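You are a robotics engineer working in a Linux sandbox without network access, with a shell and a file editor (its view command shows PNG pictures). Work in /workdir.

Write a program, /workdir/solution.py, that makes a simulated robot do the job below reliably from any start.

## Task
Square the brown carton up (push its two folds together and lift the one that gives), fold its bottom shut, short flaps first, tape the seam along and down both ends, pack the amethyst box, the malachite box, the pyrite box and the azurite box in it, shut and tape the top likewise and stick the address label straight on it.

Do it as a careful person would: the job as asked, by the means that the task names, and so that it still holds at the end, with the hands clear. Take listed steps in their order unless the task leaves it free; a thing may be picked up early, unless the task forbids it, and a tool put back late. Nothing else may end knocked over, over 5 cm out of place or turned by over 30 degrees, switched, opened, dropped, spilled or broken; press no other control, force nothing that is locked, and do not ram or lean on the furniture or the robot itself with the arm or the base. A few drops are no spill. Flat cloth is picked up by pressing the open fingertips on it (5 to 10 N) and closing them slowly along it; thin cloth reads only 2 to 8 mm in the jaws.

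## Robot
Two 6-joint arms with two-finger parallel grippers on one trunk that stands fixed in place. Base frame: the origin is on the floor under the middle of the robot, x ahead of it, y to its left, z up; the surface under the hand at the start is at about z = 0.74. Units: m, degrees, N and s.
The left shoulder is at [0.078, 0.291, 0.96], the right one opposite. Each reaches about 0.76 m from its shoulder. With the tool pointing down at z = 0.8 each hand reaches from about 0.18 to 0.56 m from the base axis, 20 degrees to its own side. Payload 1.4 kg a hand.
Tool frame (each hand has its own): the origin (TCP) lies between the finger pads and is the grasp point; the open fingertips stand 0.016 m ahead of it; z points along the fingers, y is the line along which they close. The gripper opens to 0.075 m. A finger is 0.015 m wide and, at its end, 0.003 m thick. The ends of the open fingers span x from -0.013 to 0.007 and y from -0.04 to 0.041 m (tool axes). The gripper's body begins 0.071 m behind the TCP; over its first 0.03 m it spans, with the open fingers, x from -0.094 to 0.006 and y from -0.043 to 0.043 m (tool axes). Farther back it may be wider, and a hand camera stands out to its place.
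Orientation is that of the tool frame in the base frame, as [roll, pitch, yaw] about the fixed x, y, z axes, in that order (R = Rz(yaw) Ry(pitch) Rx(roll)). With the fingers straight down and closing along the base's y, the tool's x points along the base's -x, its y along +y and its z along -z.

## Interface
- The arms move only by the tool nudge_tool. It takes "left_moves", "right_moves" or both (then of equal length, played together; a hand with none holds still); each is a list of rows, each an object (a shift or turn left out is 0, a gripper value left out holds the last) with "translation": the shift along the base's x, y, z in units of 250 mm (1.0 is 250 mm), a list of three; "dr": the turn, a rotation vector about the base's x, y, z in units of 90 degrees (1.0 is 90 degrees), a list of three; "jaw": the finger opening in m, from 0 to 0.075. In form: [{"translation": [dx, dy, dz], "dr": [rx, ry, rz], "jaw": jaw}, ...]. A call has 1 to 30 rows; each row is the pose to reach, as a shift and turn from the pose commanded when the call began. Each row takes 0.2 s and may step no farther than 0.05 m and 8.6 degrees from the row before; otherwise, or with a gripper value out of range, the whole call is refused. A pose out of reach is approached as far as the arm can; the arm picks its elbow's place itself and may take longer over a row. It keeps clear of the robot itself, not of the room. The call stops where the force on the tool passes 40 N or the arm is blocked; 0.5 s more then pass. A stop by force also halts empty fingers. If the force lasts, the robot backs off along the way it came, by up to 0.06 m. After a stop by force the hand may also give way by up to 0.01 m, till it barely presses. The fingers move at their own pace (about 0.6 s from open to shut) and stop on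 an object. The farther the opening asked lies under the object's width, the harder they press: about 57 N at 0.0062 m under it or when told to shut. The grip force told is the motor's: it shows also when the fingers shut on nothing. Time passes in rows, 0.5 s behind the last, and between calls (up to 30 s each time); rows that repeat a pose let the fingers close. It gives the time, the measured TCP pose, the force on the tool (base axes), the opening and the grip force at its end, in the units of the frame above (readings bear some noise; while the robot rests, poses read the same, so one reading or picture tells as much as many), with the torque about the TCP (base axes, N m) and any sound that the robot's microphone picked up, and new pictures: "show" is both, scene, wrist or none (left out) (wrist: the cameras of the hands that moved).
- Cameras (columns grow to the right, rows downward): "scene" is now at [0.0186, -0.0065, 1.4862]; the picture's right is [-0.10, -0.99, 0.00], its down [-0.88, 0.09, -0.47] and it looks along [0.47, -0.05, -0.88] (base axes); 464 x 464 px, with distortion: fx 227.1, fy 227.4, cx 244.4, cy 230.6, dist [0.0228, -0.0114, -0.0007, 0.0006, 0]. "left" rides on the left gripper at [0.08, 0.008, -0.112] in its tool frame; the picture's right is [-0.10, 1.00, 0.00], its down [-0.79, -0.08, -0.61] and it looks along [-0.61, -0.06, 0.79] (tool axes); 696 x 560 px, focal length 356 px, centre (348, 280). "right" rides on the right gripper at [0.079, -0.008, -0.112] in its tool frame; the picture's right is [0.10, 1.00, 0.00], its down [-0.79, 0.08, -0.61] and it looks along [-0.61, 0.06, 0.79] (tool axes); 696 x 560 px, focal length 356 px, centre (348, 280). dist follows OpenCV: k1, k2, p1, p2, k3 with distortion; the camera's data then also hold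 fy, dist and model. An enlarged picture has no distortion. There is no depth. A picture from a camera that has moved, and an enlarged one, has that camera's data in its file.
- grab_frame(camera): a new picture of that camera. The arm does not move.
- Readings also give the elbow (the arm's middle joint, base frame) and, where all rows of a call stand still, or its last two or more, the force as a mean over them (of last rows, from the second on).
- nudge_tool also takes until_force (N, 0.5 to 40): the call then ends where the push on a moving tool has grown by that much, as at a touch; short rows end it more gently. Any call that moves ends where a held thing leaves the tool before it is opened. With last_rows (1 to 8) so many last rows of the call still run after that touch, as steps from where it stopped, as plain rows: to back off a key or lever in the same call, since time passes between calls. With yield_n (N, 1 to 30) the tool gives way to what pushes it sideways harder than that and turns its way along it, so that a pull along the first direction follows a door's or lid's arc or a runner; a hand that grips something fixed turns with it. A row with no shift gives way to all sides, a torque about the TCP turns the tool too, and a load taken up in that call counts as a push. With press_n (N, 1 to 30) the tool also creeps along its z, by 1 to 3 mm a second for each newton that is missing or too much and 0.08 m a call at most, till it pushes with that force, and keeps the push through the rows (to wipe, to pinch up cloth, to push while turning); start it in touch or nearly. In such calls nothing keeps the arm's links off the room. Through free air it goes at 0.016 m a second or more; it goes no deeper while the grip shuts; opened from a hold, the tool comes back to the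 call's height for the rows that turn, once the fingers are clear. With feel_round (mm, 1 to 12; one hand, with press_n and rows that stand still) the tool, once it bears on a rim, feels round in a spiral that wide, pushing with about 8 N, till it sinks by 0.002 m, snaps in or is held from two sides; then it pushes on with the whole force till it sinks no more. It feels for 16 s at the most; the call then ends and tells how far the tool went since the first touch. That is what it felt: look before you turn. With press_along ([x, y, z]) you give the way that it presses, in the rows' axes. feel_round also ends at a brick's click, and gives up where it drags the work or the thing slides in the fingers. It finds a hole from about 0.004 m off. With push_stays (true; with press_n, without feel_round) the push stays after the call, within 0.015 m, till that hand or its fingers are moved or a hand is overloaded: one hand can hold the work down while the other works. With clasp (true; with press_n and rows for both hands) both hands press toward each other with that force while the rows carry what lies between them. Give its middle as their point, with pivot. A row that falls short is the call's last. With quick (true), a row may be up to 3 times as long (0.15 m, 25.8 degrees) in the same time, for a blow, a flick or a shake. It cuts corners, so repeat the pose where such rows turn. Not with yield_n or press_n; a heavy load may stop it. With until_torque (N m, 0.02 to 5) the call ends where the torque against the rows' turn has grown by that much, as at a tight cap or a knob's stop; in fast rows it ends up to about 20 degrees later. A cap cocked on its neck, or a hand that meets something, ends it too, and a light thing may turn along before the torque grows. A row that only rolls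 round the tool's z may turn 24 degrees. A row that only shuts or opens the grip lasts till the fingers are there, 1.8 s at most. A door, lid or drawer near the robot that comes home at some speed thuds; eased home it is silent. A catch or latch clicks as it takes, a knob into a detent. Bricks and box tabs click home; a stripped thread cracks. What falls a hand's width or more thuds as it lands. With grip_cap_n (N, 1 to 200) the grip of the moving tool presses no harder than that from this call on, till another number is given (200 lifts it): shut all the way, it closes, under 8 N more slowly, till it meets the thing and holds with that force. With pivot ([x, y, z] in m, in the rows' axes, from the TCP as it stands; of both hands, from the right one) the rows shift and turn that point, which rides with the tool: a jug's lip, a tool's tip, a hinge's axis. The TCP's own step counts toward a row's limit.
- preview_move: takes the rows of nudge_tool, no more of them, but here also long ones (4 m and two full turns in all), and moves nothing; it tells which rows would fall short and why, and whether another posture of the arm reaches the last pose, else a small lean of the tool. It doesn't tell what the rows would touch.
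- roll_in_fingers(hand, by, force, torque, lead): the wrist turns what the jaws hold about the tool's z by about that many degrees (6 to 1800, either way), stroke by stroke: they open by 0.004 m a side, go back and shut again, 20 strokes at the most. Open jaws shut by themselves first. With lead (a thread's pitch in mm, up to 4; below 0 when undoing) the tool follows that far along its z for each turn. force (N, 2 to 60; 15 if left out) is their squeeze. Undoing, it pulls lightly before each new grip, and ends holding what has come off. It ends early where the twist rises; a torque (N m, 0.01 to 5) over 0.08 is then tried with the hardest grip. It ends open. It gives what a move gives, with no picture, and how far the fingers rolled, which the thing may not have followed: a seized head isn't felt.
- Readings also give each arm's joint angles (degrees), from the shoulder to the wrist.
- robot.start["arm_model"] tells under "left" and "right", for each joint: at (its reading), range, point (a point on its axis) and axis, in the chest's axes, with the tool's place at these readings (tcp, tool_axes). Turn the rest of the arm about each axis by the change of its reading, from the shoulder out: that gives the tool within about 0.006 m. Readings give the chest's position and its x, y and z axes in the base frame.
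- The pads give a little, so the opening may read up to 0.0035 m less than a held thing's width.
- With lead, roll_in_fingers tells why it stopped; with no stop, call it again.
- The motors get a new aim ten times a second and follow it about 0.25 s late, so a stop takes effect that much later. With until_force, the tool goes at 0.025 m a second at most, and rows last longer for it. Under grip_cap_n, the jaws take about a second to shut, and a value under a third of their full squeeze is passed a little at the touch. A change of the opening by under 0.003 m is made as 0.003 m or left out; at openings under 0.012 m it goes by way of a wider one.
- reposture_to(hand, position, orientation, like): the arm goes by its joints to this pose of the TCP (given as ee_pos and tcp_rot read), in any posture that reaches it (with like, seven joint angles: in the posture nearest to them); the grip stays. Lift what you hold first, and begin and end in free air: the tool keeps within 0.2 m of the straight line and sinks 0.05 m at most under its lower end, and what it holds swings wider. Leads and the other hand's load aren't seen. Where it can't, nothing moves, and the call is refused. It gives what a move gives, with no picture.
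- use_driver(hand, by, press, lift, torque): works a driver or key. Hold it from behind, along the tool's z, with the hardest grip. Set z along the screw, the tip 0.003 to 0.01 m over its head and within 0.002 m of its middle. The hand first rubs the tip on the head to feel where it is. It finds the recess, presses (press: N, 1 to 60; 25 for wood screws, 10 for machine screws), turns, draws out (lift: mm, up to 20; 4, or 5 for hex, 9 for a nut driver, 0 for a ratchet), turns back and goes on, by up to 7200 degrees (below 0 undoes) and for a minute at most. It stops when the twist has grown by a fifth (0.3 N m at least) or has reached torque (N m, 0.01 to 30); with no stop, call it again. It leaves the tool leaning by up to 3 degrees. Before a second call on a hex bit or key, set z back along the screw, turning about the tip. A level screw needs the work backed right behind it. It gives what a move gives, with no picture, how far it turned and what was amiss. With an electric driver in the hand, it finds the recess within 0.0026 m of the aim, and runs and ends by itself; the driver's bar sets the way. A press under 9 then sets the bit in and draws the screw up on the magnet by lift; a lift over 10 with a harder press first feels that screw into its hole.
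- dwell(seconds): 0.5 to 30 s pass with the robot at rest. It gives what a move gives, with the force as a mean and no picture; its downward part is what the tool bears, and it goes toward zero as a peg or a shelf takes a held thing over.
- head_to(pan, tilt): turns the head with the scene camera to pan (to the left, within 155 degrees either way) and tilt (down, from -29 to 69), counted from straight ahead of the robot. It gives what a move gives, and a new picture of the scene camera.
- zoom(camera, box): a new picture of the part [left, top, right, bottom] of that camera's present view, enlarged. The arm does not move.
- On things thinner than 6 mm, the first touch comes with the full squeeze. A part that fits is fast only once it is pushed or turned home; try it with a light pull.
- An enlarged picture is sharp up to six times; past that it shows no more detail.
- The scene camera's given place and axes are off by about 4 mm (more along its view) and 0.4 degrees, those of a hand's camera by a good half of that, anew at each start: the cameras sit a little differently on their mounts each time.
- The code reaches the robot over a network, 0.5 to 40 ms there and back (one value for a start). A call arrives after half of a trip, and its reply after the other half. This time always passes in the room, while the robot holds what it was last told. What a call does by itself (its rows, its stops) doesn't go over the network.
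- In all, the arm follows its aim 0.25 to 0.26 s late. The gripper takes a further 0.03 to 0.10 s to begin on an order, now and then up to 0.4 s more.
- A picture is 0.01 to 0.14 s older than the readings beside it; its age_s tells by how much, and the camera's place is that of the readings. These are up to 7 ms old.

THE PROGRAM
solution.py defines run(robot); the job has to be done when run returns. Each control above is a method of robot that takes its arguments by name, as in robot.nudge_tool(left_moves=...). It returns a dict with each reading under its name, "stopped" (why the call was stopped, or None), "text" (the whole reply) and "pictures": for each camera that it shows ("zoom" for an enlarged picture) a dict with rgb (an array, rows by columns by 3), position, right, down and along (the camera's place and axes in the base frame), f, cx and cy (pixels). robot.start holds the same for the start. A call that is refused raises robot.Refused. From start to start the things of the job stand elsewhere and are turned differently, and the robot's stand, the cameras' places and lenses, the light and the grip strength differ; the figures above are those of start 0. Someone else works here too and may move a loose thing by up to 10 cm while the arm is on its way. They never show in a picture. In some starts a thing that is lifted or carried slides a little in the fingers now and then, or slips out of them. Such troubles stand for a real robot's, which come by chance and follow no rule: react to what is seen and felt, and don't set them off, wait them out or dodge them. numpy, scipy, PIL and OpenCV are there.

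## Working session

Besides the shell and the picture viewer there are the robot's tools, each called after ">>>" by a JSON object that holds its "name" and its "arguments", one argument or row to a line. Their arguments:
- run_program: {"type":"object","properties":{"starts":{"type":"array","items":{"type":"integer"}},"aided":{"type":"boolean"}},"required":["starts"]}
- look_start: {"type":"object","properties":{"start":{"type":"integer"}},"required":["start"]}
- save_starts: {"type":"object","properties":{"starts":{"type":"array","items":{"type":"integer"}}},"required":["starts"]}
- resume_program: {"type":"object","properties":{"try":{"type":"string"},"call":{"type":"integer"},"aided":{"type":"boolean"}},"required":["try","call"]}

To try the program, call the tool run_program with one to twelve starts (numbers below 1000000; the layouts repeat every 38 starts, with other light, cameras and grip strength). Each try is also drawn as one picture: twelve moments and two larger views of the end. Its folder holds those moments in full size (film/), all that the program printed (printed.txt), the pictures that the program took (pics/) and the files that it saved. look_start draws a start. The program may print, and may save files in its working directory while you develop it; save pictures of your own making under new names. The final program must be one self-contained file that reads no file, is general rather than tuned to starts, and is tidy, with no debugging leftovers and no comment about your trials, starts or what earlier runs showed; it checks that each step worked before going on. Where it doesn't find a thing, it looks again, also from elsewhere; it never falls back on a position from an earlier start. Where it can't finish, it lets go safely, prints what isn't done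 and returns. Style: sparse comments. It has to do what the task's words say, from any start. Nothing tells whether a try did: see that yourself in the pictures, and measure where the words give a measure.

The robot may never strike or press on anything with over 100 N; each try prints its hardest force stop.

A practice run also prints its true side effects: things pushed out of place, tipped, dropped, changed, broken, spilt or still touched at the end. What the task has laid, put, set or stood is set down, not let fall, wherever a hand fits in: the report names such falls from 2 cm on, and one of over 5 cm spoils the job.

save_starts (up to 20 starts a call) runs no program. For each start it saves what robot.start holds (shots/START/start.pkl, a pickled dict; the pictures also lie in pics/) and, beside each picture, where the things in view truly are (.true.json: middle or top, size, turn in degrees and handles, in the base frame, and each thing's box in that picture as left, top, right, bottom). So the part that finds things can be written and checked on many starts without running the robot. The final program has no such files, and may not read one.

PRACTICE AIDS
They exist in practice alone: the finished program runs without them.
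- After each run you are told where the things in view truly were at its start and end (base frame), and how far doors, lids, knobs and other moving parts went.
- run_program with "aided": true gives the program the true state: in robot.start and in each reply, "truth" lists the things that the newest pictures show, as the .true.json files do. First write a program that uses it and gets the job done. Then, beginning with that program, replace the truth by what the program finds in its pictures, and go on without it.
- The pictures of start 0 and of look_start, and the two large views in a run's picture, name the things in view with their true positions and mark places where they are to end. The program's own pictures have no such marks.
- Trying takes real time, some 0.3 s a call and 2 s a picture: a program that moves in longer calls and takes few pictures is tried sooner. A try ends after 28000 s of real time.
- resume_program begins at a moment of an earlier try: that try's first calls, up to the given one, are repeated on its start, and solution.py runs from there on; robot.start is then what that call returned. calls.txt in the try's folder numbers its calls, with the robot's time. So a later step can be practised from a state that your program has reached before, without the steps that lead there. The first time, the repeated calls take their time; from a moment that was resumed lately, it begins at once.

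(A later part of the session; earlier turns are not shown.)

```bash
cd /workdir && cat src/g_flaps.py src/h_boxes.py
```

```text
# ------------------------------------------------------------------- flaps

def short_flaps(bot, carton, angle, force):
    """The inner fingertip of each open hand on its short flap."""
    goal, reach = {}, np.interp(angle, (30, 80), (0.056, 0.046))
    for h in HANDS:
        s = SIDE[h]
        inward = carton.right * s
        way, push = inward * sin(angle) + UP * cos(angle), inward * cos(angle) - UP * sin(angle)
        R = down(carton.yaw, 14, -s * np.interp(angle, (30, 110), (24, 4)))
        goal[h] = bot.pose(h, carton.at(-s * LENGTH / 2, -0.022, -0.004) + way * reach - push * 0.006, R, 0.075,
                           vec(-0.003, -s * 0.039, 0.013), push * force)
    return goal


def fold_short_flaps(job):
    """Folds both in and nips each to its wall for a while, which sets the crease so far that they stay down."""
    bot = job.bot
    straighten(job)
    job.hover(lambda: short_flaps(bot, job.carton, -25, 0), 0.03)
    carton = job.carton
    job.expect(replace(carton, flaps=TUCKED))

    def nip(depth, jaw, force):
        return {h: bot.pose(h, carton.at(-SIDE[h] * 0.102, -0.022, -depth), down(carton.yaw, 14, -4 * SIDE[h]), jaw, force=-UP * force)
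                for h in HANDS}
    bot.go(short_flaps(bot, carton, -20, 0))
    bot.settle(*HANDS)
    bot.go(*[short_flaps(bot, carton, a, f) for a, f in ((-5, 0), (5, 2), (20, 3.5), (40, 4), (60, 4.5), (80, 4.5), (100, 4), (125, 4))], step=0.01)
    for jaw in (0.055, 0.03, 0.014):
        bot.go(nip(0.036, jaw, 2), hold=2, grip_cap_n=12)
    bot.wait(12)
    bot.go(nip(0.03, 0.075, 1), hold=3)
    bot.go(*[short_flaps(bot, carton, a, 0) for a in (110, 90, 70)], step=0.008)
    bot.go({h: bot.shifted(h, UP * 0.06) for h in HANDS})
    job.park()
    pic = job.see_carton()
    if any(flap_stands(pic, job.carton, k) for k in (LEFT, RIGHT)):
        raise Trouble('a short flap is not down')


@dataclass(frozen=True)
class Pinch:
    """A hand's hold on the side edge of a long flap: near is 1 for the near flap, -1 for the far one.

    slant: how steeply the fingers come down along the upright flap. flip: which of them is inside.
    """
    hand: str
    near: int
    slant: float
    flip: int

    def pose(self, bot, carton, angle, back=0.0, jaw=None, lead=0.0):
        """lead rolls the hand farther than the flap."""
        s, inward = SIDE[self.hand], carton.ahead * self.near
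        way, led = (inward * sin(a) + UP * cos(a) for a in (angle, angle + lead))
        R = frame(carton.right * s * cos(self.slant) - led * sin(self.slant), np.cross(led, carton.right) * self.flip)
        return bot.pose(self.hand, carton.at(-s * 0.084, -self.near * WIDTH / 2) + way * 0.05 - R[:, 2] * back, R, jaw)

    def margin(self, bot, carton, blocks):
        goals = [{self.hand: self.pose(bot, carton, angle, back, jaw, lead)}
                 for angle, back, jaw, lead in ((0, 0.05, 0.05, 10), (0, 0, 0.05, 10), (45, 0.05, 0.02, 0), (78, 0, 0, 8))]
        reach = least_room(*goals)
        return reach if reach < 0 else min(reach, 1000 * gap(*bot.sweep(*goals), blocks))


def best_pinches(job, carton):
    """A pinch for each hand, and the least margin of the two."""
    blocks, plans = job.blocks(job.carton) + [TABLE_TOP], []
    for near in (1, -1):
        rated = [max(((pinch.margin(job.bot, carton, blocks) - pinch.slant / 30, pinch) for pinch in
                      (Pinch(h, near * s, slant, flip) for slant in range(0, 51, 5) for flip in (1, -1))), key=lambda r: r[0])
                 for h, s in SIDE.items()]
        plans.append((min(margin for margin, _ in rated), [pinch for _, pinch in rated]))
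    return max(plans, key=lambda plan: plan[0])


def fold_long_flaps(job):
    """Rolls them in with the wrists and holds them, which leaves them half shut."""
    bot = job.bot
    margin, pinches = best_pinches(job, job.carton)
    if margin < 4:
        straighten(job, max(range(-20, 21, 5), key=lambda yaw: best_pinches(job, replace(job.carton, centre=job.spot, yaw=yaw))[0]), 3)
        margin, pinches = best_pinches(job, job.carton)
    print('   pinch', round(margin, 1), [(p.near, p.slant, p.flip) for p in pinches])

    def standing(pic):
        return [pinch for pinch in pinches if flap_stands(pic, job.carton, NEAR if pinch.near > 0 else FAR)]

    def goal(*where, **how):
        return {pinch.hand: pinch.pose(bot, job.carton, *where, **how) for pinch in pinches}
    pinches = standing(job.see_carton()) if job.attempt else pinches
    if pinches:
        job.hover(lambda: goal(0, 0.05, 0.05, 10), 0)
        bot.go(goal(0, 0.035, lead=10))
        bot.settle(*goal(0))
        bot.go(goal(0, lead=10), step=0.01)
        bot.settle(*goal(0))
        job.expect(replace(job.carton, flaps=AJAR))
        bot.go(goal(0, jaw=0.0015, lead=10), hold=6, grip_cap_n=200)
        for angle in (10, 30, 50, 65, 78):
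            bot.go(goal(angle - 5, lead=8), goal(angle, lead=8), step=0.008, turn=4)
        bot.wait(15)
        bot.go(goal(65), goal(55), goal(45), step=0.008, turn=4)
        bot.go(goal(45, jaw=0.02), hold=3)
        bot.go(goal(45, 0.05), step=0.012)
        job.park()
    if standing(job.see_carton(flaps=AJAR)):
        raise Trouble('a long flap still stands up')


# ------------------------------------------------------------------- boxes

GRIP_AT = vec(-0.006, 0, 0.008)
BOX_TOP = TABLE + BOX[2]
PACKING_YAW = 30


@dataclass(frozen=True)
class Grip:
    """A way to take a box; turn is counted from fingers that close across its width."""
    hand: str
    turn: float
    lean: float
    side: float = 0.0
    depth: float = 0.006

    @property
    def span(self):
        return BOX[1] if self.turn % 180 == 0 else BOX[0]

    @property
    def jaw(self):
        return min(self.span + 0.024, 0.075)

    def pose(self, bot, box, back=0.0, jaw=None, force=None):
        R = down(box.yaw + self.turn, self.lean, self.side)
        return bot.pose(self.hand, box.place(UP * (BOX_TOP - self.depth)) - unit(R[:, 2] - UP) * back, R, jaw, GRIP_AT, force)

    def margin(self, job, box, blocks):
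        """Above 0 where the hand can reach the box so and keeps clear of the blocks."""
        goals = [{self.hand: self.pose(job.bot, box, back, self.jaw)} for back in (0, 0.055)]
        reach = least_room(*goals)
        return reach - 100 if reach < 0 else min(reach - 5, 1000 * gap(*job.bot.sweep(*goals), blocks) - 6 - job.berth)

    def merit(self, job, box, blocks):
        return min(self.margin(job, box, blocks), 8) - abs(self.lean) / 15 - abs(self.side) / 4 - (self.hand == 'right') - (self.span > 0.05)


PACKING_GRIPS = [Grip('left', turn, lean) for turn in (0, 180) for lean in (0, 8, -8)]
OTHER_GRIPS = [Grip(hand, turn, lean, side, 0.014 - abs(side) / 5000) for hand in HANDS for turn in (0, 180, 90, -90)
               for lean in (0, 15, -15, 30, -30, 42) for side in (0, 10, -10, 20, -20)]


def come_over_box(job, name, grips):
    """Brings open fingers over a box; gives the grip, and the box as that hand's camera sees it."""
    bot = job.bot
    for _ in range(4):
        box = job.boxes[name]
        grip = max(grips, key=lambda g: g.merit(job, box, job.blocks(box)))
        if grip.margin(job, box, job.blocks(box)) < -12 - job.berth:
            raise Trouble(f'the {name} box cannot be reached')
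        job.park(*(h for h in HANDS if h != grip.hand))
        job.travel({grip.hand: grip.pose(bot, box, 0.049 + grip.depth, grip.jaw)})
        bot.settle(grip.hand)
        pic = job.look_from(grip.hand)
        seen, score = fit(pic, box, 0.022, 12, 0.012)
        if score > 0.55 and shows_box(pic, name, seen):
            return grip, seen
        found = find_box([pic], name)
        if found is None or not box.differs(found, 0.01, 8):
            job.look_round()
            found = job.boxes.get(name)
        if found is None:
            raise Trouble(f'the {name} box is gone from the table')
        job.boxes[name] = replace(found, yaw=box.yaw + wrap(found.yaw - box.yaw, 180))
    raise Trouble(f'the {name} box does not stay put')


def take_box(job, name, grips):
    """Lifts a box; gives the grip."""
    bot = job.bot
    grip, seen = come_over_box(job, name, grips)
    hand = grip.hand
    for _ in range(3):
        bot.go({hand: grip.pose(bot, seen, 0.022 + grip.depth)})
        bot.settle(hand)
        closer, score = fit(job.look_from(hand), seen, 0.013, 5, 0.008)
        print('   take', name, grip, mm(seen.centre - job.boxes[name].centre), round(score, 2), mm(closer.centre - seen.centre))
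        seen = closer if score > 0.5 else seen
        bot.go({hand: grip.pose(bot, seen, 0.017 + grip.depth)}, {hand: grip.pose(bot, seen)}, step=0.01)
        bot.settle(hand)
        if bot.lag(hand)[2] < 0.008:
            break
    else:
        job.berth += 8
        raise Trouble(f'the fingers do not get round the {name} box')
    job.berth = 0
    if abs(bot.grip(hand, 0, rows=7, grip_cap_n=14) - grip.span) > 0.007:
        raise Trouble(f'the {name} box is not in the fingers')
    R = grip.pose(bot, seen)[1]
    corners = np.array([(x, y, grip.depth - z) for x in (-0.02, 0.02) for y in (-0.011, 0.011) for z in (0.019, 0.009)])
    bot.load[hand] = (np.column_stack([corners @ rot(UP, seen.yaw).T @ R + GRIP_AT, np.full(8, 0.014)]),)
    del job.boxes[name]
    job.held_box = seen, grip
    bot.go({hand: grip.pose(bot, seen, 0.055)}, step=0.012)
    return grip


def check_held(job, grip):
    if abs(job.bot.width(grip.hand) - grip.span) > 0.007:
        job.bot.load[grip.hand] = ()
        raise Trouble('a box slipped from the fingers')


def plan_move(job, name, balls):
    """A place for a box where it is out of the way and easy to take, and a grip that brings it there."""
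    bot, box = job.bot, job.boxes[name]
    near, crowded = job.blocks(box), job.blocks(box) + room_for_work(job)
    pic = job.look((0.4, 0.2, TABLE), 0.7)
    plain = cv2.blur(((np.abs(pic.light) < 0.55) & (np.abs(pic.yellow - 0.35) < 0.2)).astype(np.float32), (3, 3))
    patch = np.array([(x, y, TABLE) for x in np.linspace(-0.04, 0.04, 7) for y in np.linspace(-0.04, 0.04, 7)])

    def cost(trial):
        nearest = min(distance(trial.centre, other) for other in (job.label, job.gun, *job.boxes.values()) if other is not box)
        if trial.centre[0] < job.table_from + 0.05 or nearest < 0.055 or distance(trial.centre, job.carton) < 0.04:
            return np.inf
        seen = trial.place(patch)[pic.shows(trial.place(patch), job.blocks())]
        return (apart(trial.centre, (0.36, 0.2)) + 2 * max(0, 0.085 - nearest) + in_the_way(job, trial, balls, crowded, 0.008)
                + (1 - pic.sample(plain, seen).mean() if len(seen) > 20 else 0.2))
    places = [Box(vec(x, y, 0), yaw) for x in np.arange(0.22, 0.55, 0.025) for y in np.arange(-0.05, 0.43, 0.025) for yaw in (0, -45)]
    places = sorted(((cost(trial), trial) for trial in places), key=lambda rated: rated[0])
    plans = []
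    for grip in sorted(OTHER_GRIPS, key=lambda g: -g.merit(job, box, near))[:8]:
        fits = ((price, there) for price, trial in places if price < np.inf
                for there in (trial, replace(trial, yaw=trial.yaw + 180)) if grip.margin(job, there, near) > 0)
        price, there = next(fits, (np.inf, None))
        plans.append((price - 0.05 * grip.merit(job, box, near), there, grip))
    price, there, grip = min(plans, key=lambda plan: plan[0])
    if there is None:
        raise Trouble(f'there is no free place for the {name} box')
    return there, grip


def room_for_work(job):
    return Carton(job.spot, PACKING_YAW, 'upright').blocks()


def in_the_way(job, box, balls, blocks, spare=0.0):
    return (gap(*balls, box.blocks()) < 0.012 + spare or distance(job.spot, box) < 0.145 + spare
            or max(grip.margin(job, box, blocks) for grip in PACKING_GRIPS) < spare * 400)


def put_box(job, there, grip):
    bot, hand = job.bot, grip.hand
    job.travel({hand: grip.pose(bot, there, 0.055)}, pace=0.025)
    check_held(job, grip)
    bot.go({hand: grip.pose(bot, there, 0.012)}, {hand: grip.pose(bot, there, 0, force=-UP * 3)}, step=0.008)
    bot.load[hand] = ()
    bot.grip(hand, grip.jaw)
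    bot.go({hand: grip.pose(bot, there, 0.06)}, step=0.015)


def clear_boxes(job, balls=(np.zeros((1, 3)), 0.0)):
    """Moves the boxes that lie in the way, or where they could not be taken for packing; tells whether there were any."""
    moved = False
    for name in sorted(job.boxes, key=lambda n: apart(job.boxes[n].centre, (0.06, 0.3))):
        if in_the_way(job, job.boxes[name], balls, job.label.blocks() + room_for_work(job)):
            job.park()
            there, grip = plan_move(job, name, balls)
            put_box(job, there, take_box(job, name, [grip]))
            job.boxes[name], moved = there, True
    if moved:
        job.look_round()
    return moved


# Row, and how far to the right a box goes down and is let go: the second of a row slides up to the first.
# So all keep to the middle, where the short flaps don't reach.
SLOTS = ((-1, 0.022, 0.022), (-1, -0.046, -0.028), (1, 0.022, 0.022), (1, -0.046, -0.028))
OVER_CARTON = (-0.015, 0.012, 0.96)


def stow_pose(bot, grip, carton, row, right, outward, height):
    """The left hand with its camera outside the nearer long wall, leaning only as far as its reach asks."""
    P = carton.at(right, outward * row, height - carton.hinge)
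    for side in range(0, 29, 2):
        pose = bot.pose('left', P, rot(carton.ahead, -side) @ down(carton.yaw - 90 * (1 + row), grip.lean), None, GRIP_AT)
        if room('left', pose) > 6:
            break
    return {'left': pose}


def stow(job, grip, row, first, last):
    bot = job.bot
    rest = BOX_TOP - grip.depth + 0.008

    def path(carton, *points):
        return [stow_pose(bot, grip, carton, row, *point) for point in points]

    def rise(carton, right):
        bot.go(*path(carton, (right, 0.037, 0.81), (right, 0.035, 0.85), (right / 2, 0.022, 0.895), OVER_CARTON), step=0.015)
    for _ in range(3):
        job.travel(path(job.carton, OVER_CARTON)[0], pace=0.025)
        bot.settle('left')
        check_held(job, grip)
        seen, score = fit_rim(job.look_from('left'), job.carton)
        print('   stow', round(score, 2), mm(rot(UP, -seen.yaw) @ (seen.centre - job.carton.centre)), round(seen.yaw - job.carton.yaw))
        if score > 0.28:
            bot.go(*path(seen, (first / 2, 0.012, 0.925), (first, 0.022, 0.895), (first, 0.036, 0.855)), step=0.015)
            bot.settle('left')
            bot.go(*path(seen, (first, 0.038, 0.82), (first, 0.037, rest + 0.013)), step=0.008, hold=1)
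            print('   at', mm(rot(UP, -seen.yaw) @ (bot.point('left', GRIP_AT) - seen.centre)))
            if bot.point('left', GRIP_AT)[2] - seen.centre[2] < rest + 0.026:
                break
            rise(seen, first)
        job.park('left')
        job.see_carton()
    else:
        raise Trouble('a box does not go into the carton')
    bot.go(*path(seen, (last, 0.036, rest + 0.013), (last, 0.036, rest - 0.003)), step=0.006)
    print('   at', mm(rot(UP, -seen.yaw) @ (bot.point('left', GRIP_AT) - seen.centre)))
    check_held(job, grip)
    bot.load['left'] = ()
    bot.grip('left', BOX[1] + 0.007, rows=5)
    rise(seen, last)
    return job.look_from('left'), seen


def pack(job):
    straighten(job, PACKING_YAW)
    job.look_round()
    for _ in range(10):
        if not job.boxes:
            return
        margins = {name: max(grip.margin(job, box, job.blocks(box)) for grip in PACKING_GRIPS) for name, box in job.boxes.items()}
        name = max(margins, key=margins.get)
        if margins[name] < -3 and clear_boxes(job):
            continue
        close = stow(job, take_box(job, name, PACKING_GRIPS), *SLOTS[len(job.packed)])
        print('   in', inside(job.bot))
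        if lies_inside(*close, name):
            job.packed.append(name)
        job.look_round()
    raise Trouble('a box does not stay in the carton')
```

```bash
cd /workdir && cat src/i_tape.py
```

```text
# -------------------------------------------------------------------- tape

GUN_WEIGHT, GUN_BALANCE = UP * 4.5, vec(0.02, -0.005, -0.003)
# How a fallen gun is held so that it tips on towards its plate; then how the hand swings off it, and how far it tips to its right.
NEXT_LIE = {'flipped': 'rising', 'roller up': 'tipping right', 'roller down': 'tipping left'}
RELEASE = {'rising': (-35, 0), 'tipping right': (-50, 0.028), 'tipping left': (50, -0.028)}
GUN_BALLS = np.array([(*(ROLL + heading(a) * 0.028), 0.028) for a in range(0, 360, 60)]
                     + [(0.105, -0.025, 0, 0.028), (0.135, -0.04, 0, 0.028), (0.14, -0.005, 0, 0.028)]
                     + [(x, -0.017, 0, 0.015) for x in (-0.14, -0.11)])


@dataclass(frozen=True, eq=False)
class GunGrip:
    """Where the right hand holds the gun, and its axes, in those of the gun; how wide that is there."""
    at: np.ndarray
    axes: np.ndarray
    width: float = 0.021

    def opening(self, play):
        return min(self.width + play, 0.075)

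    def pose(self, bot, origin, G, jaw=None, push=None):
        """Without a push the table bears the gun."""
        P, R = origin + G @ self.at, G @ self.axes
        if push is None:
            return {'right': bot.pose('right', P, R, jaw, np.zeros(3))}
        torque = np.cross(G @ (ROLLER - self.at), push) + np.cross(G @ (GUN_BALANCE - self.at), GUN_WEIGHT)
        return {'right': bot.pose('right', P, R, jaw, np.zeros(3), push + GUN_WEIGHT, torque)}

    def over(self, bot, gun, off=0.0, jaw=None, held=False):
        """So high over a gun that lies there, or holding it so high over that place."""
        return self.pose(bot, gun.at(up=off), gun.axes, jaw, np.zeros(3) if held else None)

    def leaving(self, bot, gun):
        """From a tilted gun the lower finger first swings out from under the handle."""
        if gun.lie not in RELEASE:
            return [self.over(bot, gun, 0.06)]
        swing, aside = RELEASE[gun.lie]
        axes, fallen = rot(EX, swing) @ self.axes, replace(gun, centre=gun.centre + gun.right * aside)
        return [GunGrip(level(self.at) - axes[:, 2] * back, axes).over(bot, fallen, jaw=self.opening(0.04)) for back in (0, 0.07)]

    def reach(self, bot, gun):
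        return least_room(self.over(bot, gun), self.over(bot, gun, 0.05, held=True), *self.leaving(bot, gun))

    def margin(self, job, gun):
        arm = job.bot.sweep(self.over(job.bot, gun, jaw=self.opening(0.029)), *self.leaving(job.bot, gun)[1:])
        close = [TABLE_TOP] + (gun.blocks()[1:] if self.at[0] < 0 else [])
        return min(self.reach(job.bot, gun), 10, 1000 * gap(*arm, close) + 12, 500 * gap(*arm, job.blocks(job.gun)) + 6)

    def in_hand(self, point):
        return (point - self.at) @ self.axes


def grips_for(lie, places, width, sides=(0,)):
    return [GunGrip(vec(*at), Gun(np.zeros(3), 0, lie).tilt.T @ down(0, lean, side) @ rot(UP, turn), width)
            for side in sides for at in places for turn in (0, 180) for lean in (20, 8, 32, -4, 44, -16, -28, -40)]


BY_HANDLE = {lie: grips_for(lie, [(along, -0.017, high) for along in (-0.07, -0.09)], *how) for lie, high, *how in
             (('flat', 0, 0.021, (0, 15, -15)), ('flipped', -0.008, 0.021), ('roller up', 0, 0.034), ('roller down', 0, 0.034))}
BY_ROLL = {lie: grips_for(lie, [ROLL + EY * high], 0.053, (0, 12, -12)) for lie, high in (('roller up', -0.032), ('roller down', 0.026))}
# The wrist can bring the gun to the carton only with this grip, and it takes that only on a gun that points well to the left.
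WORKING = GunGrip(vec(-0.055, -0.017, 0), down(0, 12) @ rot(UP, 180))


def take_gun(job, grip):
    bot = job.bot
    job.travel(grip.over(bot, job.gun, 0.06, grip.opening(0.039)))
    bot.settle('right')
    seen, score = fit(job.look_from('right'), job.gun, 0.022, 10, 0.012 * (job.gun.lie == 'flat'))
    print('   gun', round(score, 2), mm(seen.centre - job.gun.centre), round(seen.yaw - job.gun.yaw))
    if score < (0.4 if seen.lie == 'flat' else 0.3):
        raise Trouble('the tape gun is not where it was')
    bot.go(grip.over(bot, seen, 0.025))
    bot.settle('right')
    bot.go(grip.over(bot, seen), step=0.012)
    if abs(bot.grip('right', 0, rows=6, grip_cap_n=200) - grip.width) > 0.002 + 0.15 * grip.width:
        bot.grip('right', grip.opening(0.039))
        raise Trouble('the tape gun is not in the fingers')
    job.gun, job.gun_grip, job.gun_from = None, grip, job.gun
    bot.load['right'] = (np.column_stack([grip.in_hand(GUN_BALLS[:, :3]), GUN_BALLS[:, 3]]),)
    bot.go(grip.over(bot, seen, 0.005, held=True), grip.over(bot, seen, 0.03, held=True), step=0.015)


def carry_gun(job, origin, G):
    """Keeps it close over the table and to the right of the carton, so that it can't fall far; else it goes over all things."""
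    bot, grip, radii = job.bot, job.gun_grip, GUN_BALLS[:, 3]
    goal = grip.pose(bot, origin, G, push=np.zeros(3))
    path = joint_path('right', bot.read('right'), grip.pose(bot, origin, G)['right'], 16)[:-1]

    def detour(height, aside):
        way, least = [], np.inf
        for i, (p, R) in enumerate(path):
            axes, leeway = R @ grip.axes.T, 0.035 * min(i + 1, len(path) - i)
            middle, balls = p - bot.offset['right'] - axes @ grip.at, GUN_BALLS[:, :3] @ axes.T
            middle += UP * np.clip(height - (middle[2] + balls[:, 2] - radii).min(), -leeway, 3 * leeway)
            middle -= EY * next((d for d in np.arange(0, min(aside, leeway), 0.01)
                                 if gap(middle + balls - EY * d, radii, job.carton.blocks()) > 0.03), min(aside, leeway))
            way.append(grip.pose(bot, middle, axes, push=np.zeros(3)))
            least = min(least, gap(middle + balls, radii, job.blocks()))
        return min(least_room(*way) - 3, 1000 * min(least - 0.012, gap(*bot.sweep(*way[1:-1]), job.blocks())), 0), way
    short, way = max((detour(TABLE + height, aside) for height, aside in ((0.032, 0.1), (0.032, 0.04), (0.08, 0.06), (0.2, 0))),
                     key=lambda rated: rated[0])
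    print('   carry', round(short))
    bot.go(*way, goal, step=0.03)


def put_gun(job, there):
    bot, grip = job.bot, job.gun_grip
    carry_gun(job, there.at(up=0.03), there.axes)
    bot.go(grip.over(bot, there, 0.002, held=True), grip.over(bot, there), step=0.008)
    bot.load['right'] = ()
    job.gun, job.gun_grip = there, None
    bot.grip('right', grip.opening(0.019 if there.lie in RELEASE else 0.039))
    bot.go(*grip.leaving(bot, there), step=0.02)


def see_gun(job):
    job.park('right')
    job.gun = job.find('tape gun', find_gun, job.gun, 0.45)


def room_round(job, gun):
    """How far a gun that lay so would keep from the other things and from the table's edge."""
    middles = gun.at(GUN_BALLS[:, :3])
    return min(gap(middles, GUN_BALLS[:, 3], job.blocks(job.gun)), gun.at(ROLL)[0] - job.table_from - 0.04, 0.58 - middles[:9, 0].max())


def drag_gun(job, shift):
    """Closed fingertips press on the roll and draw the gun along."""
    bot, blocks, force = job.bot, job.blocks() + [TABLE_TOP], unit(shift) * 7 - UP * 10
    top = job.gun.at(ROLL, 0.031)

    def at(R, P, push=None):
        return {'right': bot.pose('right', P, R, 0, force=push)}

    def merit(R):
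        return min(least_room(at(R, top + UP * 0.04), at(R, top), at(R, top + shift, force), at(R, top + shift + UP * 0.04)),
                   1000 * gap(*bot.sweep(at(R, top + UP * 0.02)), blocks), 12) - 6 * R[2, 2]
    R = max((down(*a) for a in itertools.product(range(-120, 61, 30), (-20, 0, 15, 30, 45), (0, 20, -20))), key=merit)
    job.travel(at(R, top + UP * 0.04))
    bot.settle('right')
    bot.go(at(R, top), at(R, top, UP * force[2]), at(R, top, force), at(R, top + shift, force), at(R, top + shift), step=0.008)
    bot.go(at(R, top + shift + UP * 0.04))


def handiness(job, gun):
    return max(grip.margin(job, gun) for grip in BY_HANDLE[gun.lie][:32])


def lay_anew(job, grips, lie):
    """Sets the gun down in this lie, where there is room and its handle is within reach."""
    lying = job.gun

    def merit(gun):
        fallen = Gun(gun.centre + gun.right * RELEASE[lie][1] * 2, gun.yaw) if lie in RELEASE else gun
        return (200 * min(room_round(job, gun), room_round(job, fallen), 0.04) - 10 * apart(gun.centre, lying.centre)
                - 0.01 * abs(wrap(gun.yaw - lying.yaw)) - 60 * max(0, apart(gun.at(HANDLE), (0.06, -0.3)) - 0.47))
    spots = [lying.centre] + [vec(x, y, 0) for x in (0.42, 0.47, 0.52) for y in (-0.38, -0.44, -0.5)]
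    places = {gun: merit(gun) + (0 if lie in RELEASE else handiness(job, gun)) for yaw in range(0, 360, 24)
              for gun in sorted((Gun(P, lying.yaw + yaw, lie) for P in spots), key=merit)[-3:]}
    grips = sorted(((grip.margin(job, lying), grip) for grip in grips), key=lambda rated: -rated[0])[:14]
    best, grip, there = max(((min(margin, grip.margin(job, gun)) + worth, grip, gun)
                             for gun, worth in places.items() for margin, grip in grips), key=lambda plan: plan[0])
    print('   roll', round(best, 1), round(grip.margin(job, lying)), round(grip.margin(job, there)), mm(there.centre[:2]), round(wrap(there.yaw)), mm(grip.at), np.round(grip.axes[:, 2], 2))
    take_gun(job, grip)
    put_gun(job, there)


def right_gun(job):
    """Brings a fallen gun within reach and, a quarter turn at a time, on to its plate."""
    def merit(shift):
        moved = replace(job.gun, centre=job.gun.centre + shift)
        return min(handiness(job, moved), 1000 * room_round(job, moved))
    for _ in range(7):
        lie = job.gun.lie
        print('   lies', job.gun.lie, mm(job.gun.centre[:2]), round(job.gun.yaw), tgun(job.bot))
        if any(grip.margin(job, job.gun) > 2 for grip in BY_HANDLE[lie]):
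            if lie == 'flat':
                return
            lay_anew(job, BY_HANDLE[lie], NEXT_LIE[lie])
        elif lie in BY_ROLL:
            lay_anew(job, BY_ROLL[lie], lie)
        else:
            drag_gun(job, max((heading(a) * d for a in range(0, 360, 45) for d in (0.06, 0.12)), key=merit))
        see_gun(job)
    raise Trouble('the tape gun cannot be set right')


def move_gun(job, there):
    """Where no grip serves both places, it turns the gun as far as one can and takes it anew."""
    for _ in range(4):
        right_gun(job)
        stops = [replace(there, yaw=there.yaw + part * wrap(job.gun.yaw - there.yaw)) for part in (0, 0.3, 0.5, 0.7, 0.9)]
        grips = [(grip.margin(job, job.gun), grip) for grip in BY_HANDLE['flat']]
        for stop in stops:
            margin, grip = max(((min(margin, grip.margin(job, stop)), grip) for margin, grip in grips), key=lambda rated: rated[0])
            if margin > 2:
                break
        else:
            raise Trouble('the tape gun is out of reach')
        take_gun(job, grip)
        put_gun(job, stop)
        if stop is stops[0]:
            return
    raise Trouble('the tape gun cannot be brought round')


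def gun_stand(job):
    """Where the gun lies between its uses."""
    def cost(gun):
        return (max(0, 12 - WORKING.reach(job.bot, gun)) + max(0, 12 - BY_HANDLE['flat'][0].reach(job.bot, gun)) + 0.02 * gun.yaw
                + 200 * max(0, 0.26 - distance(job.spot, gun)) + 300 * max(0, job.table_from + 0.08 - gun.centre[0])
                + 300 * max(0, 0.07 - min(distance(gun.place(part), job.carton) for part in (ROLL, ROLLER)))
                + 10 * apart(gun.centre, job.gun_home.centre))
    return min((Gun(vec(x, y, 0), yaw) for x in np.arange(0.38, 0.57, 0.03) for y in np.arange(-0.53, -0.35, 0.03)
                for yaw in (42, 50, 60)), key=cost)


def head_down(carton, right, up):
    """The gun's middle and axes with its roller at this place in the plane of the seam."""
    G = rot(carton.ahead, 5) @ np.column_stack([-UP, carton.right, -carton.ahead])
    return carton.at(right, 0, up) - G @ ROLLER, G


def rolling(bot, carton, right, up, push=np.zeros(3), off=np.zeros(3)):
    origin, G = head_down(carton, right, up)
    return WORKING.pose(bot, origin + off, G, push=push)


def holding(bot, carton, up, jaw, force):
    """The left hand with a finger on each long flap."""
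    return {'left': bot.pose('left', carton.at(-0.01, 0, up), down(carton.yaw - 90, 40), jaw, vec(-0.003, 0, 0.015), force)}


def find_bias(job, pic, end, seen):
    """What the roller is off its reading: a light touch on the seam tells its height, and the picture the rest."""
    bot, heights = job.bot, []
    for up in np.arange(0.05, -0.03, -0.007):
        bot.go(rolling(bot, job.carton, 0.05, up, off=end - seen))
        heights.append(bot.point('right', WORKING.in_hand(ROLLER))[2])
        if len(heights) > 3 and heights[-3] - heights[-1] < 0.004:
            bot.go(rolling(bot, job.carton, 0.055, up + 0.04, off=end - seen))
            print('   touch', mm(np.array(heights) - job.carton.hinge))
            return end - pic.point(pic.pixel(seen), end[2] - heights[-1] + job.carton.hinge + CARD + ROLLER_RADIUS)
    raise Trouble('the roller does not meet the carton')


def stroke(job):
    """Rolls out to the right end, then up its wall, along the seam past the middle and back."""
    bot = job.bot
    wall, top = LENGTH / 2 + 0.0025 + ROLLER_RADIUS, CARD + ROLLER_RADIUS
    carry_gun(job, *head_down(job.carton, 0.2, TABLE + 0.055 - job.carton.hinge))
    job.see_carton()
    job.travel(holding(bot, job.carton, 0.08, 0.075, np.zeros(3)))
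    bot.settle('left')
    bot.go(*[holding(bot, job.carton, up, jaw, -UP * force) for up, jaw, force in
             ((0.04, 0.075, 0), (0.034, 0.062, 6), (0.024, 0.048, 11), (0.012, 0.038, 13), (0.002, 0.036, 17))], step=0.008, hold=1)
    job.see_carton(flaps=SHUT)
    carton, lag = job.carton, np.zeros(3)
    bot.go(rolling(bot, carton, 0.17, -0.03))
    end = bot.point('right', WORKING.in_hand(ROLLER + UP * 0.025))
    pic = job.look(end, 0.2)
    seen = find_roller(pic, end)
    if seen is None:
        raise Trouble('the roller of the tape gun is not to be seen')
    bot.go(rolling(bot, carton, 0.16, 0.055))
    bias = find_bias(job, pic, end, seen)
    print('   roller', mm(end - seen), mm(bias))

    def miss(right, up):
        return carton.at(right, 0, up) + bias - bot.point('right', WORKING.in_hand(ROLLER))

    def gun(right, up, inward=0.0, downward=0.0):
        return rolling(bot, carton, right, up, -carton.right * inward - UP * downward, bias + lag)

    def both(right, up, inward=0.0, downward=0.0):
        return {**gun(right, up, inward, downward), **holding(bot, carton, 0.002, 0.036, carton.right * inward - UP * 17)}

    def bring(right, up):
        for _ in range(3):
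            bot.go(both(right, up), step=0.015)
            if np.linalg.norm(miss(right, up)) < 0.005:
                break
            lag[:] = np.clip(lag + miss(right, up), -0.03, 0.03)
        if np.linalg.norm(miss(right, up)) > 0.018:
            raise Trouble('the tape gun is held up')
        lag[:] = carton.ahead * (lag @ carton.ahead)

    def set_on(right):
        bring(right, top + 0.014)
        bot.go(both(right, top), both(right, top, 0, 7), step=0.008, hold=1)
    set_on(0.07)
    bot.go(both(0.112, top, 0, 7), both(wall + 0.012, 0, 0, 2), step=0.006)
    bring(wall + 0.015, -0.046)
    bot.go(both(wall, -0.046), both(wall, -0.046, 6.5), step=0.008, hold=1)
    bot.go(both(wall, -0.002, 6.5), step=0.005, hold=1)
    bot.go(both(wall + 0.004, 0), both(wall, top + 0.024), step=0.01)
    set_on(0.08)
    bot.go(both(0.03, top, 1, 7.5), step=0.006)
    bot.go(holding(bot, carton, 0.004, 0.036, -UP * 8), holding(bot, carton, 0.01, 0.036, np.zeros(3)),
           holding(bot, carton, 0.04, 0.036, np.zeros(3)), step=0.015)
    job.park('left')
    bot.go(gun(-0.045, top, 0, 7.5), step=0.006)
    bot.go(gun(0.095, top, 0, 6.5), step=0.008)
    bot.go(gun(0.095, top), gun(0.11, top + 0.025), gun(0.18, 0.02), step=0.014)


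def end_is_taped(job):
    bot, carton = job.bot, job.carton
    job.travel({'right': bot.pose('right', carton.at(0.115, 0, 0.045), down(carton.yaw + 90, 25), 0.075)})
    bot.settle('right')
    close = job.look_from('right')
    job.park()
    pic = job.see_carton()
    return wall_is_taped(close, job.carton) and seam_is_taped(pic, job.carton, np.arange(-0.01, 0.096, 0.015))


def tape_end(job):
    stand = gun_stand(job)
    if job.gun.lie != 'flat' or job.gun.differs(stand, 0.04, 20) or WORKING.reach(job.bot, job.gun) < 3:
        move_gun(job, stand)
        job.see_carton()
    straighten(job)
    job.park('left')
    take_gun(job, WORKING)
    stroke(job)
    put_gun(job, stand)
    if not end_is_taped(job):
        raise Trouble('the tape did not take')


def return_gun(job):
    def is_back(shift, turn):
        see_gun(job)
        return job.gun.lie == 'flat' and not job.gun.differs(job.gun_home, shift, turn)
    if not is_back(0.02, 10):
        move_gun(job, job.gun_home)
        if not is_back(0.03, 18):
            raise Trouble('the tape gun is not back in its place')
```

```bash
cd /workdir && cat src/j_label.py src/z_run.py src/zz_dev.py; cat tools/ov.sh
```

```text
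# ------------------------------------------------------------------- label

NEARING = ((-0.035, 0.03, 0.03), (-0.03, 0.015, 0.03), (-0.018, 0.01, 0.03), (0.016, -0.008, 0.03))
PEELING = ((0.012, 0.002), (0, 0.007), (-0.02, 0.012), (-0.045, 0.03), (-0.075, 0.06), (-0.095, 0.1))
LAYING = ((0.02, 0.085), (0.022, 0.07), (0.012, 0.05), (0.004, 0.03), (0, 0.012), (0, 0.006))


def pinching(bot, P, yaw, flip, jaw):
    """The left hand slanting down to P with one finger over the other; flip tells which."""
    return {'left': bot.pose('left', P, frame(heading(yaw) * cos(36) - UP * sin(36), -UP * flip), jaw, vec(-0.003, 0, 0.016))}


def at_label(bot, label, flip, inward, up=0.0, jaw=None):
    return pinching(bot, label.place((inward - LABEL[0] / 2, 0, LABEL_Z + up)), label.yaw, flip, jaw)


def label_place(job, carton, right=0.0, up=0.0):
    """A point over the label's place, between the seam and the carton's front wall."""
    return carton.at(right, 0.02 * job.label_side, up + 0.002)


def laying(job, carton, flip, right, up, jaw=None, twist=0.0):
    return pinching(job.bot, label_place(job, carton, right - 0.04, up), carton.yaw - 90 - twist, flip, jaw)


def pressing(job, carton, right, up, force=0.0):
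    return {'right': job.bot.pose('right', label_place(job, carton, right, up), down(carton.yaw / 2, 10, 25), 0, force=-UP * force)}


def plan_label(job):
    """Where the carton should stand, and the flip of the hand, so that the label can be both taken and laid."""
    bot, others = job.bot, job.blocks(job.carton) + job.gun_home.blocks()
    taking = {flip: [at_label(bot, job.label, flip, *where)['left'] for where in NEARING + PEELING] for flip in (1, -1)}
    reach = {flip: min(room('left', pose) for pose in poses) for flip, poses in taking.items()}
    swept = {flip: bot.sweep(*({'left': pose} for pose in poses)) for flip, poses in taking.items()}

    def margin(carton, flip):
        least = min(reach[flip], 1000 * gap(*swept[flip], carton.blocks()) - 6)
        if least < -8:
            return least
        goals = [laying(job, carton, flip, *where, twist=twist) for where in (LAYING[0], (-0.08, 0.06)) for twist in (-5, 5)]
        least = min(least, least_room(*goals, pressing(job, carton, 0.035, 0.035), pressing(job, carton, -0.04, 0.035)))
        if carton is job.carton or least < 0:
            return least
        clasp = Clasp(carton.middle, carton.yaw, best_pitch(bot, job.carton, carton))
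        return min(least, clasp.reach(bot), 1000 * gap(*bot.sweep(clasp.goal(bot, out=0.03)), others),
                   1000 * gap(level(carton.centre, 0.78)[None], 0.13, others))
    places = [replace(job.carton, centre=job.spot + vec(x, y, 0), yaw=yaw) for x in np.arange(-0.03, 0.1, 0.03)
              for y in np.arange(0, -0.14, -0.025) for yaw in (0, 20, 30) if job.spot[0] + x > job.table_from + 0.08]
    places.sort(key=lambda carton: apart(carton.centre, job.spot) + carton.yaw / 600)
    rated = []
    for plan in itertools.product([job.carton, *places], (1, -1)):
        rated.append((margin(*plan), plan))
        if rated[-1][0] >= min(7, max(reach.values())):
            break
    return max(rated, key=lambda r: r[0])[1]


def take_label(job):
    bot = job.bot

    def at(label, *where):
        return at_label(bot, label, job.label_flip, *where)
    for _ in range(3):
        job.park()
        job.label = job.find('label', find_label, job.label, 0.35)
        there, job.label_flip = plan_label(job)
        print('   plan', mm(there.centre), round(there.yaw), job.label_flip)
        if there is not job.carton:
            job.spot = level(there.centre)
            straighten(job, there.yaw, 5)
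            job.park()
        job.travel(at(job.label, *NEARING[0]))
        bot.go(at(job.label, *NEARING[1]))
        bot.settle('left')
        seen, score = fit(job.look_from('left'), job.label, 0.018, 10, 0.014)
        print('   label', round(score, 2), mm(seen.centre - job.label.centre), round(seen.yaw - job.label.yaw))
        if score > 0.5:
            break
    else:
        raise Trouble('the label does not stay put')
    bot.go(at(seen, *NEARING[2]))
    bot.settle('left')
    pic = job.look_from('left')
    first = seen
    seen = fit_tilted(pic, fit(pic, seen, 0.008, 4, 0.008)[0], vec(-LABEL[0] / 2, 0, LABEL_Z))
    print('   label', mm((seen.centre - first.centre) @ rot(UP, seen.yaw)), round(seen.yaw - first.yaw))
    inward, up, jaw = NEARING[3]
    for less in (0, 0.008):
        bot.go(at(seen, inward - less, up + less / 2, jaw), step=0.008, hold=1)
        bot.settle('left')
        if bot.grip('left', 0, rows=6, grip_cap_n=200) < 0.003:
            break
        bot.grip('left', jaw)
    else:
        raise Trouble('the fingers catch on the feeder')
    job.label_state = 'held'
    bot.go(*[at(seen, *where) for where in PEELING], step=0.01)


def check_label_is_off(job):
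    label = find_label([job.look(level(job.label.centre, LABEL_Z), 0.3)])
    if label is not None and not label.differs(job.label, 0.03, 15):
        job.label_state = 'on its feeder'
        raise Trouble('the label did not come off its feeder')


def lay_label(job):
    """Lays it along the seam; the right hand presses it on before the left lets go."""
    bot, twist = job.bot, 0.0

    def lay(right, up, jaw=None):
        return laying(job, job.carton, job.label_flip, right, up, jaw, twist)
    job.travel(lay(0.02, 0.09), pace=0.025)
    bot.settle('left')
    check_label_is_off(job)
    job.see_carton()
    job.travel(lay(*LAYING[0]))
    bot.settle('left')
    # With the other flip the gripper hides the label.
    if job.label_flip > 0:
        twist = np.clip(held_label_twist(job.look(job.carton.at(0, 0, 0.05), 0.3), bot.point('left'), job.carton.yaw - 90), -5, 5)
    print('   twist', round(twist, 1))
    bot.go(*[lay(*where) for where in LAYING[1:]], step=0.008)
    job.label_state = 'laid'
    press_label(job, 0.035)
    bot.go(lay(0, 0.008, 0.01), hold=3)
    bot.go(lay(-0.04, 0.012), step=0.006)
    bot.go(lay(-0.08, 0.06))


def press_label(job, right):
    job.bot.go({'right': job.bot.shifted('right', UP * 0.05)})
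    job.travel(pressing(job, job.carton, right, 0.035))
    job.bot.go(pressing(job, job.carton, right, 0.004), pressing(job, job.carton, right, 0, 5), step=0.012)


def stick_label(job):
    if job.label_state == 'on its feeder':
        take_label(job)
    if job.label_state == 'held':
        lay_label(job)
    job.park('left')
    for right in (0, -0.04):
        press_label(job, right)
    job.bot.go({'right': job.bot.shifted('right', UP * 0.07)})
    job.park()
    check_label_is_off(job)
    label = find_label([job.see_carton()], job.carton.hinge + 0.003)
    print('   stuck', label and (mm(label.centre - job.carton.centre), round(label.yaw - job.carton.yaw)))
    if label is None or apart(label.centre, label_place(job, job.carton)) > 0.035 or abs(wrap(label.yaw - job.carton.yaw + 90, 180)) > 10:
        raise Trouble('the label is not straight on the carton')


# --------------------------------------------------------------------- run

def try_to(action, *arguments):
    try:
        action(*arguments)
    except Trouble as trouble:
        print(trouble)


def draw_back(job, hand):
    """Takes the push off a hand and brings it clear of the work; it keeps a load."""
    bot = job.bot
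    has_gun = hand == 'right' and job.gun_grip is not None
    p, R = bot.read(hand)
    p = p + UP * (0.035 if has_gun else 0.005)
    bot.go({hand: (p, R, None)}, step=0.01)
    if not bot.load[hand] and 0.001 < bot.width(hand) < 0.066 and (hand, job.label_state) != ('left', 'held'):
        bot.grip(hand, np.clip(bot.width(hand) + 0.012, 0.03, 0.075))
    for way in (UP * 0.06,) if has_gun else (R[:, 2] * -0.05, UP * 0.04):
        if p[2] < 1.0 and room(hand, (p + way, R)) > 2:
            p = p + way
            bot.go({hand: (p, R, None)}, step=0.012)


def let_go_safely(job):
    """Sets down what the hands still hold, and parks them."""
    bot = job.bot
    for hand in HANDS:
        if bot.width(hand) < 0.012:
            bot.load[hand] = ()
    if not bot.load['right']:
        job.gun_grip = None
    for hand in HANDS:
        try_to(draw_back, job, hand)
    for hand in HANDS:
        if hand == 'right' and job.gun_grip is not None:
            try_to(put_gun, job, job.gun_from)
        elif bot.load[hand]:
            try_to(put_box, job, *job.held_box)
    try_to(job.park)
    try_to(bot.settle, *(hand for hand in HANDS if not bot.load[hand]))


def recover(job):
    let_go_safely(job)
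    if job.spot is not None:
        if job.carton.stance != 'flat' or job.others:
            job.recognise()
        job.look_round()


ATTEMPTS = 6
SHUTTING = (('fold the short flaps', fold_short_flaps), ('fold the long flaps', fold_long_flaps), ('tape one end', tape_end),
            ('turn the carton round', turn_round), ('tape the other end', tape_end))
STEPS = (('find the things', survey), ('find the fingertips', calibrate), ('square the carton up', square_up),
         ('stand it bottom up', stand_up), *((f'{what} (bottom)', step) for what, step in SHUTTING),
         ('turn it upright', turn_upright), ('pack the boxes', pack), *((f'{what} (top)', step) for what, step in SHUTTING),
         ('stick the label on', stick_label), ('put the tape gun back', return_gun))


def carry_out(job, what, step):
    for job.attempt in range(ATTEMPTS):
        try:
            if job.attempt:
                recover(job)
            step(job)
            return True
        except Trouble as trouble:
            print(f'{what}: {trouble}')
    return False


def run(robot):
    job = Job(robot)
    for done, (what, step) in enumerate(STEPS):
        if not carry_out(job, what, step):
            let_go_safely(job)
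            if job.gun is not None and job.gun_home is not None and step is not return_gun:
                try_to(return_gun, job)
                let_go_safely(job)
            print('Not done: ' + '; '.join(what for what, _ in STEPS[done:]))
            return
    print('All done.')


import pickle, glob, builtins, traceback, os
np.set_printoptions(precision=3, suppress=True, linewidth=200)
def log(*a):
    with open('log.txt', 'a') as f: builtins.print(*a, file=f)
print = log
KNOWN = {}
def truth(b):
    d = {t['name'].replace('brown carton', 'C'): t for t in b.now.get('truth') or []}; KNOWN.update(d); return d
def tcarton(d):
    for a, c in (('C', 'C back wall'), ('C left wall', 'C right wall'), ('C left top flap', 'C right top flap'), ('C left bottom flap', 'C right bottom flap'), ('C front top flap', 'C back top flap'), ('C front bottom flap', 'C back bottom flap')):
        if a in d and c in d: k = 'pivot' if 'flap' in a else 'centre'; return (vec(*d[a][k]) + vec(*d[c][k])) / 2
def tstate(b):
    d = truth(b); m = tcarton(d); s = '' if m is None else 'C' + mm(m)
    if 'C' in d: s += f" y{d['C']['yaw']:.0f} t{d['C']['tilt']}"
    g = lambda n: f"{d[n]['now']:.0f}" if n in d else '?'
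    s += ' W' + g('C left wall')
    for e in ('bottom', 'top'): s += f' {e[0].upper()}' + '/'.join(g(f'C {w} {e} flap') for w in ('left', 'right', 'front', 'back'))
    return s
def inside(b):
    d = truth(b)
    if 'C inside' not in KNOWN: return '?'
    c = KNOWN['C inside']; P = vec(*c.get('centre', c.get('top'))); yaw = wrap(c['yaw'] - 90, 180)
    return ' '.join(f"{n[:3]}{mm((rot(UP, -yaw) @ (vec(*d[n + ' box']['centre']) - level(P))) * vec(1, -1, 1))}y{wrap(d[n + ' box']['yaw'] - yaw, 180):.0f}" for n in BOXES if n + ' box' in d and apart(d[n + ' box']['centre'], P) < 0.12)
def mm(v): return '[' + ' '.join(f'{x*1000:.0f}' for x in v) + ']'
def caller():
    return '<'.join(f.name for f in traceback.extract_stack()[::-1] if f.name[0] not in '<_' and f.name not in ('caller', 'go', 'play', 'run', 'look', 'attempt', 'carry_out'))[:48]
def tgun(b):
    t = truth(b).get('red tape gun')
    return '' if t is None else f"G{mm(t['centre'])}y{t['yaw']:.0f}t{t['tilt']}"
def rollpos(b):
    if JOB.gun_grip is not WORKING: return ''
    c = JOB.carton; d = b.point('right', WORKING.in_hand(ROLLER)) - c.at(); return 'R' + mm((d @ c.right, d @ c.ahead, d[2]))
_play = Bot.play
def _p(self, paths, slack=1.0, **o):
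    for h, path in paths.items():
        w = min(path, key=lambda p: room(h, p))
        if room(h, w) < 1.5: log('   !! reach', caller(), h, round(room(h, w)), np.round(joints(h, w[0], w[1])[0]))
    free = JOB.gun_grip is WORKING and 'right' in paths and self.load['right'] and 'carry_gun' in caller() and len(paths['right']) > 8
    if free and DROP[1] < DROPS and RNG.uniform() < CHANCE:
        k = int(len(paths['right']) * RNG.uniform(0.15, 0.95)); DROP[1] += 1; d, DROP[1] = DROP[1], 99
        _play(self, {h: p[:k] for h, p in paths.items()}, slack, **o)
        log('  FORCED DROP', caller(), rollpos(self)); self.load['right'] = ()
        p, R = self.aim['right']; _play(self, {'right': [(p, R, 0.06)] * 4 + [(p - R[:, 2] * 0.015 * i + UP * 0.005 * i, R, 0.06) for i in (1, 2, 3, 4)] + [(p - R[:, 2] * 0.06 + UP * 0.02, R, 0.0)] * 3}, 5); DROP[1] = d
        JOB.look((0.42, -0.2, 0.8), 0.7); log('     fell', tgun(self), tstate(self))
        raise Trouble('forced drop')
    try: _play(self, paths, slack, **o)
    finally:
        with open('moves.txt', 'a') as f: builtins.print(f"{self.now['t']:.0f}", caller()[:30], *[f"{h[0]}{mm(self.point(h))} e{mm(self.read(h)[0]-self.aim[h][0])} w{self.width(h)*1000:.0f}" for h in paths], rollpos(self), tgun(self) if 'gun' in caller() else '', tstate(self), self.now.pop('sound', ''), file=f)
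Bot.play = _p
_Pic = Picture.__init__
def _pi(self, data, shade=None): _Pic(self, data, shade); self.data = data
Picture.__init__ = _pi
SHOTS = []
def _keep(job, pic, kind):
    os.makedirs('looks', exist_ok=True); b = job.bot
    n = f"looks/{b.now['t']:07.1f}_{len(SHOTS):03d}.pkl"; SHOTS.append(n)
    pickle.dump(dict(data=pic.data, shade=pic.shade, who=caller(), kind=kind, now={k: v for k, v in b.now.items() if k not in ('pictures', 'text')},
                     offset={h: v.copy() for h, v in b.offset.items()}, things=freeze(dict(carton=job.carton, gun=job.gun, label=job.label, **job.boxes))), open(n, 'wb'))
    return pic
def freeze(o):
    if isinstance(o, Thing): return ('THING', type(o).__name__, dict(o.__dict__))
    if isinstance(o, Picture): return ('PIC', o.data)
    if isinstance(o, dict): return {k: freeze(v) for k, v in o.items()}
    return o
def thaw(o):
    if isinstance(o, tuple) and len(o) and isinstance(o[0], str) and o[0] == 'THING': return globals()[o[1]](**{k: v for k, v in o[2].items() if k != 'front'})
    if isinstance(o, tuple) and len(o) and isinstance(o[0], str) and o[0] == 'PIC': return Picture(o[1])
    if isinstance(o, dict): return {k: thaw(v) for k, v in o.items()}
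    return o
_look, _lookf, _see = Job.look, Job.look_from, Job.see_carton
Job.look = lambda self, *a: _keep(self, _look(self, *a), 'scene')
Job.look_from = lambda self, h: _keep(self, _lookf(self, h), h)
_fc = fit_carton
def fit_carton(pic, guess, wide):
    r, sc = _fc(pic, guess, wide); b = JOB.bot; m = tcarton(truth(b))
    e = '' if r is None or m is None else mm((r.centre + KNOWN.get('cam', 0) - m)[:2])
    log(f"  {b.now['t']:.0f} see {caller()[11:].replace('see_carton<', '')[:26]}", r and f'{r.stance[:2]}{mm(r.centre[:2])} y{r.yaw:.0f} s{r.skew:.0f}', f'sc{sc:.2f} err{e}', tstate(b))
    return r, sc
def _key(b): return (round(b.now['t'], 1), *b.now['left_ee_pos'], *b.now['right_ee_pos'])
def run(robot):
    global JOB
    global RNG
    job = JOB = Job(robot); b = job.bot; first = 0; RNG = np.random.default_rng(int(abs(b.now['left_ee_pos'][0]) * 1e4) + SEED)
    if FORCE:
        ck = pickle.load(open('/workdir/runs/' + FORCE, 'rb')); job.__dict__.update(thaw(ck['job'])); b.offset = ck['bot']['offset']; KNOWN.update(ck['known']); first = ck['i']
        recover(job)
    elif b.now['t'] > 1:
        for fn in sorted(glob.glob('/workdir/runs/*/ck_*.pkl'))[::-1]:
            ck = pickle.load(open(fn, 'rb'))
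            if abs(ck['key'][0] - b.now['t']) < 0.35 and np.allclose(ck['key'][1:], _key(b)[1:], atol=0.0012):
                job.__dict__.update(thaw(ck['job'])); b.__dict__.update(ck['bot']); KNOWN.update(ck['known']); first = ck['i']; log('resumed', fn); break
        else: log('NO CHECKPOINT'); return
    for i, (what, step) in enumerate(STEPS):
        if i < first: continue
        pickle.dump(dict(key=_key(b), i=i, known=KNOWN, job=freeze({k: v for k, v in job.__dict__.items() if k not in ('robot', 'bot', 'held_box')}),
                         bot={k: v for k, v in b.__dict__.items() if k not in ('robot', 'now')}), open(f'ck_{i:02d}.pkl', 'wb'))
        if i >= LAST: break
        log(f"== {i} {step.__name__} t={b.now['t']}")
        try:
            if not carry_out(job, '  TROUBLE', step): let_go_safely(job); raise Trouble('gave up')
        except Exception as e:
            log('FAILED', repr(e) if isinstance(e, Trouble) else traceback.format_exc()[-900:]); log(tstate(b)); job.look((0.42, -0.1, 0.8), 0.8); return
        if i == 0 and b.now.get('truth'):
            d = truth(b); es = [vec(*d[n + ' box']['centre']) - k.centre for n, k in job.boxes.items() if n + ' box' in d]
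            KNOWN['cam'] = level(np.mean(es, axis=0)) if es else np.zeros(3)
            if CHEAT:
                for h in HANDS: b.offset[h] = KNOWN['cam'].copy()
            log('  cam', mm(KNOWN['cam'][:2]), 'flat', mm(job.carton.centre[:2]), round(job.carton.yaw), job.carton.turned, 'spot', mm(job.spot[:2]), 'edge', round(job.table_from, 2), 'gun', mm(job.gun.centre[:2]), round(job.gun.yaw))
        if step is calibrate: log('  offsets', *[mm(b.offset[h]) for h in HANDS])
    log('end', b.now['t'], tstate(b))
DROP = [None, 0]; DROPS = 0; CHANCE = 0.6; SEED = 0; LAST = 99; CHEAT = False; FORCE = None
#!/bin/bash
# ov.sh RUN : troubles per start
for d in /workdir/runs/$1_start*; do echo "#### ${d##*/}"; grep -E "^==|TROUBLE|FAILED|^end|!!|Traceback|Error|^[a-z]" $d/log.txt | awk '/^==/{h=$2" "$3" "$4;next}{if(h!=""){print "  ["h"]";h=""} print}' | cut -c1-170; done
```

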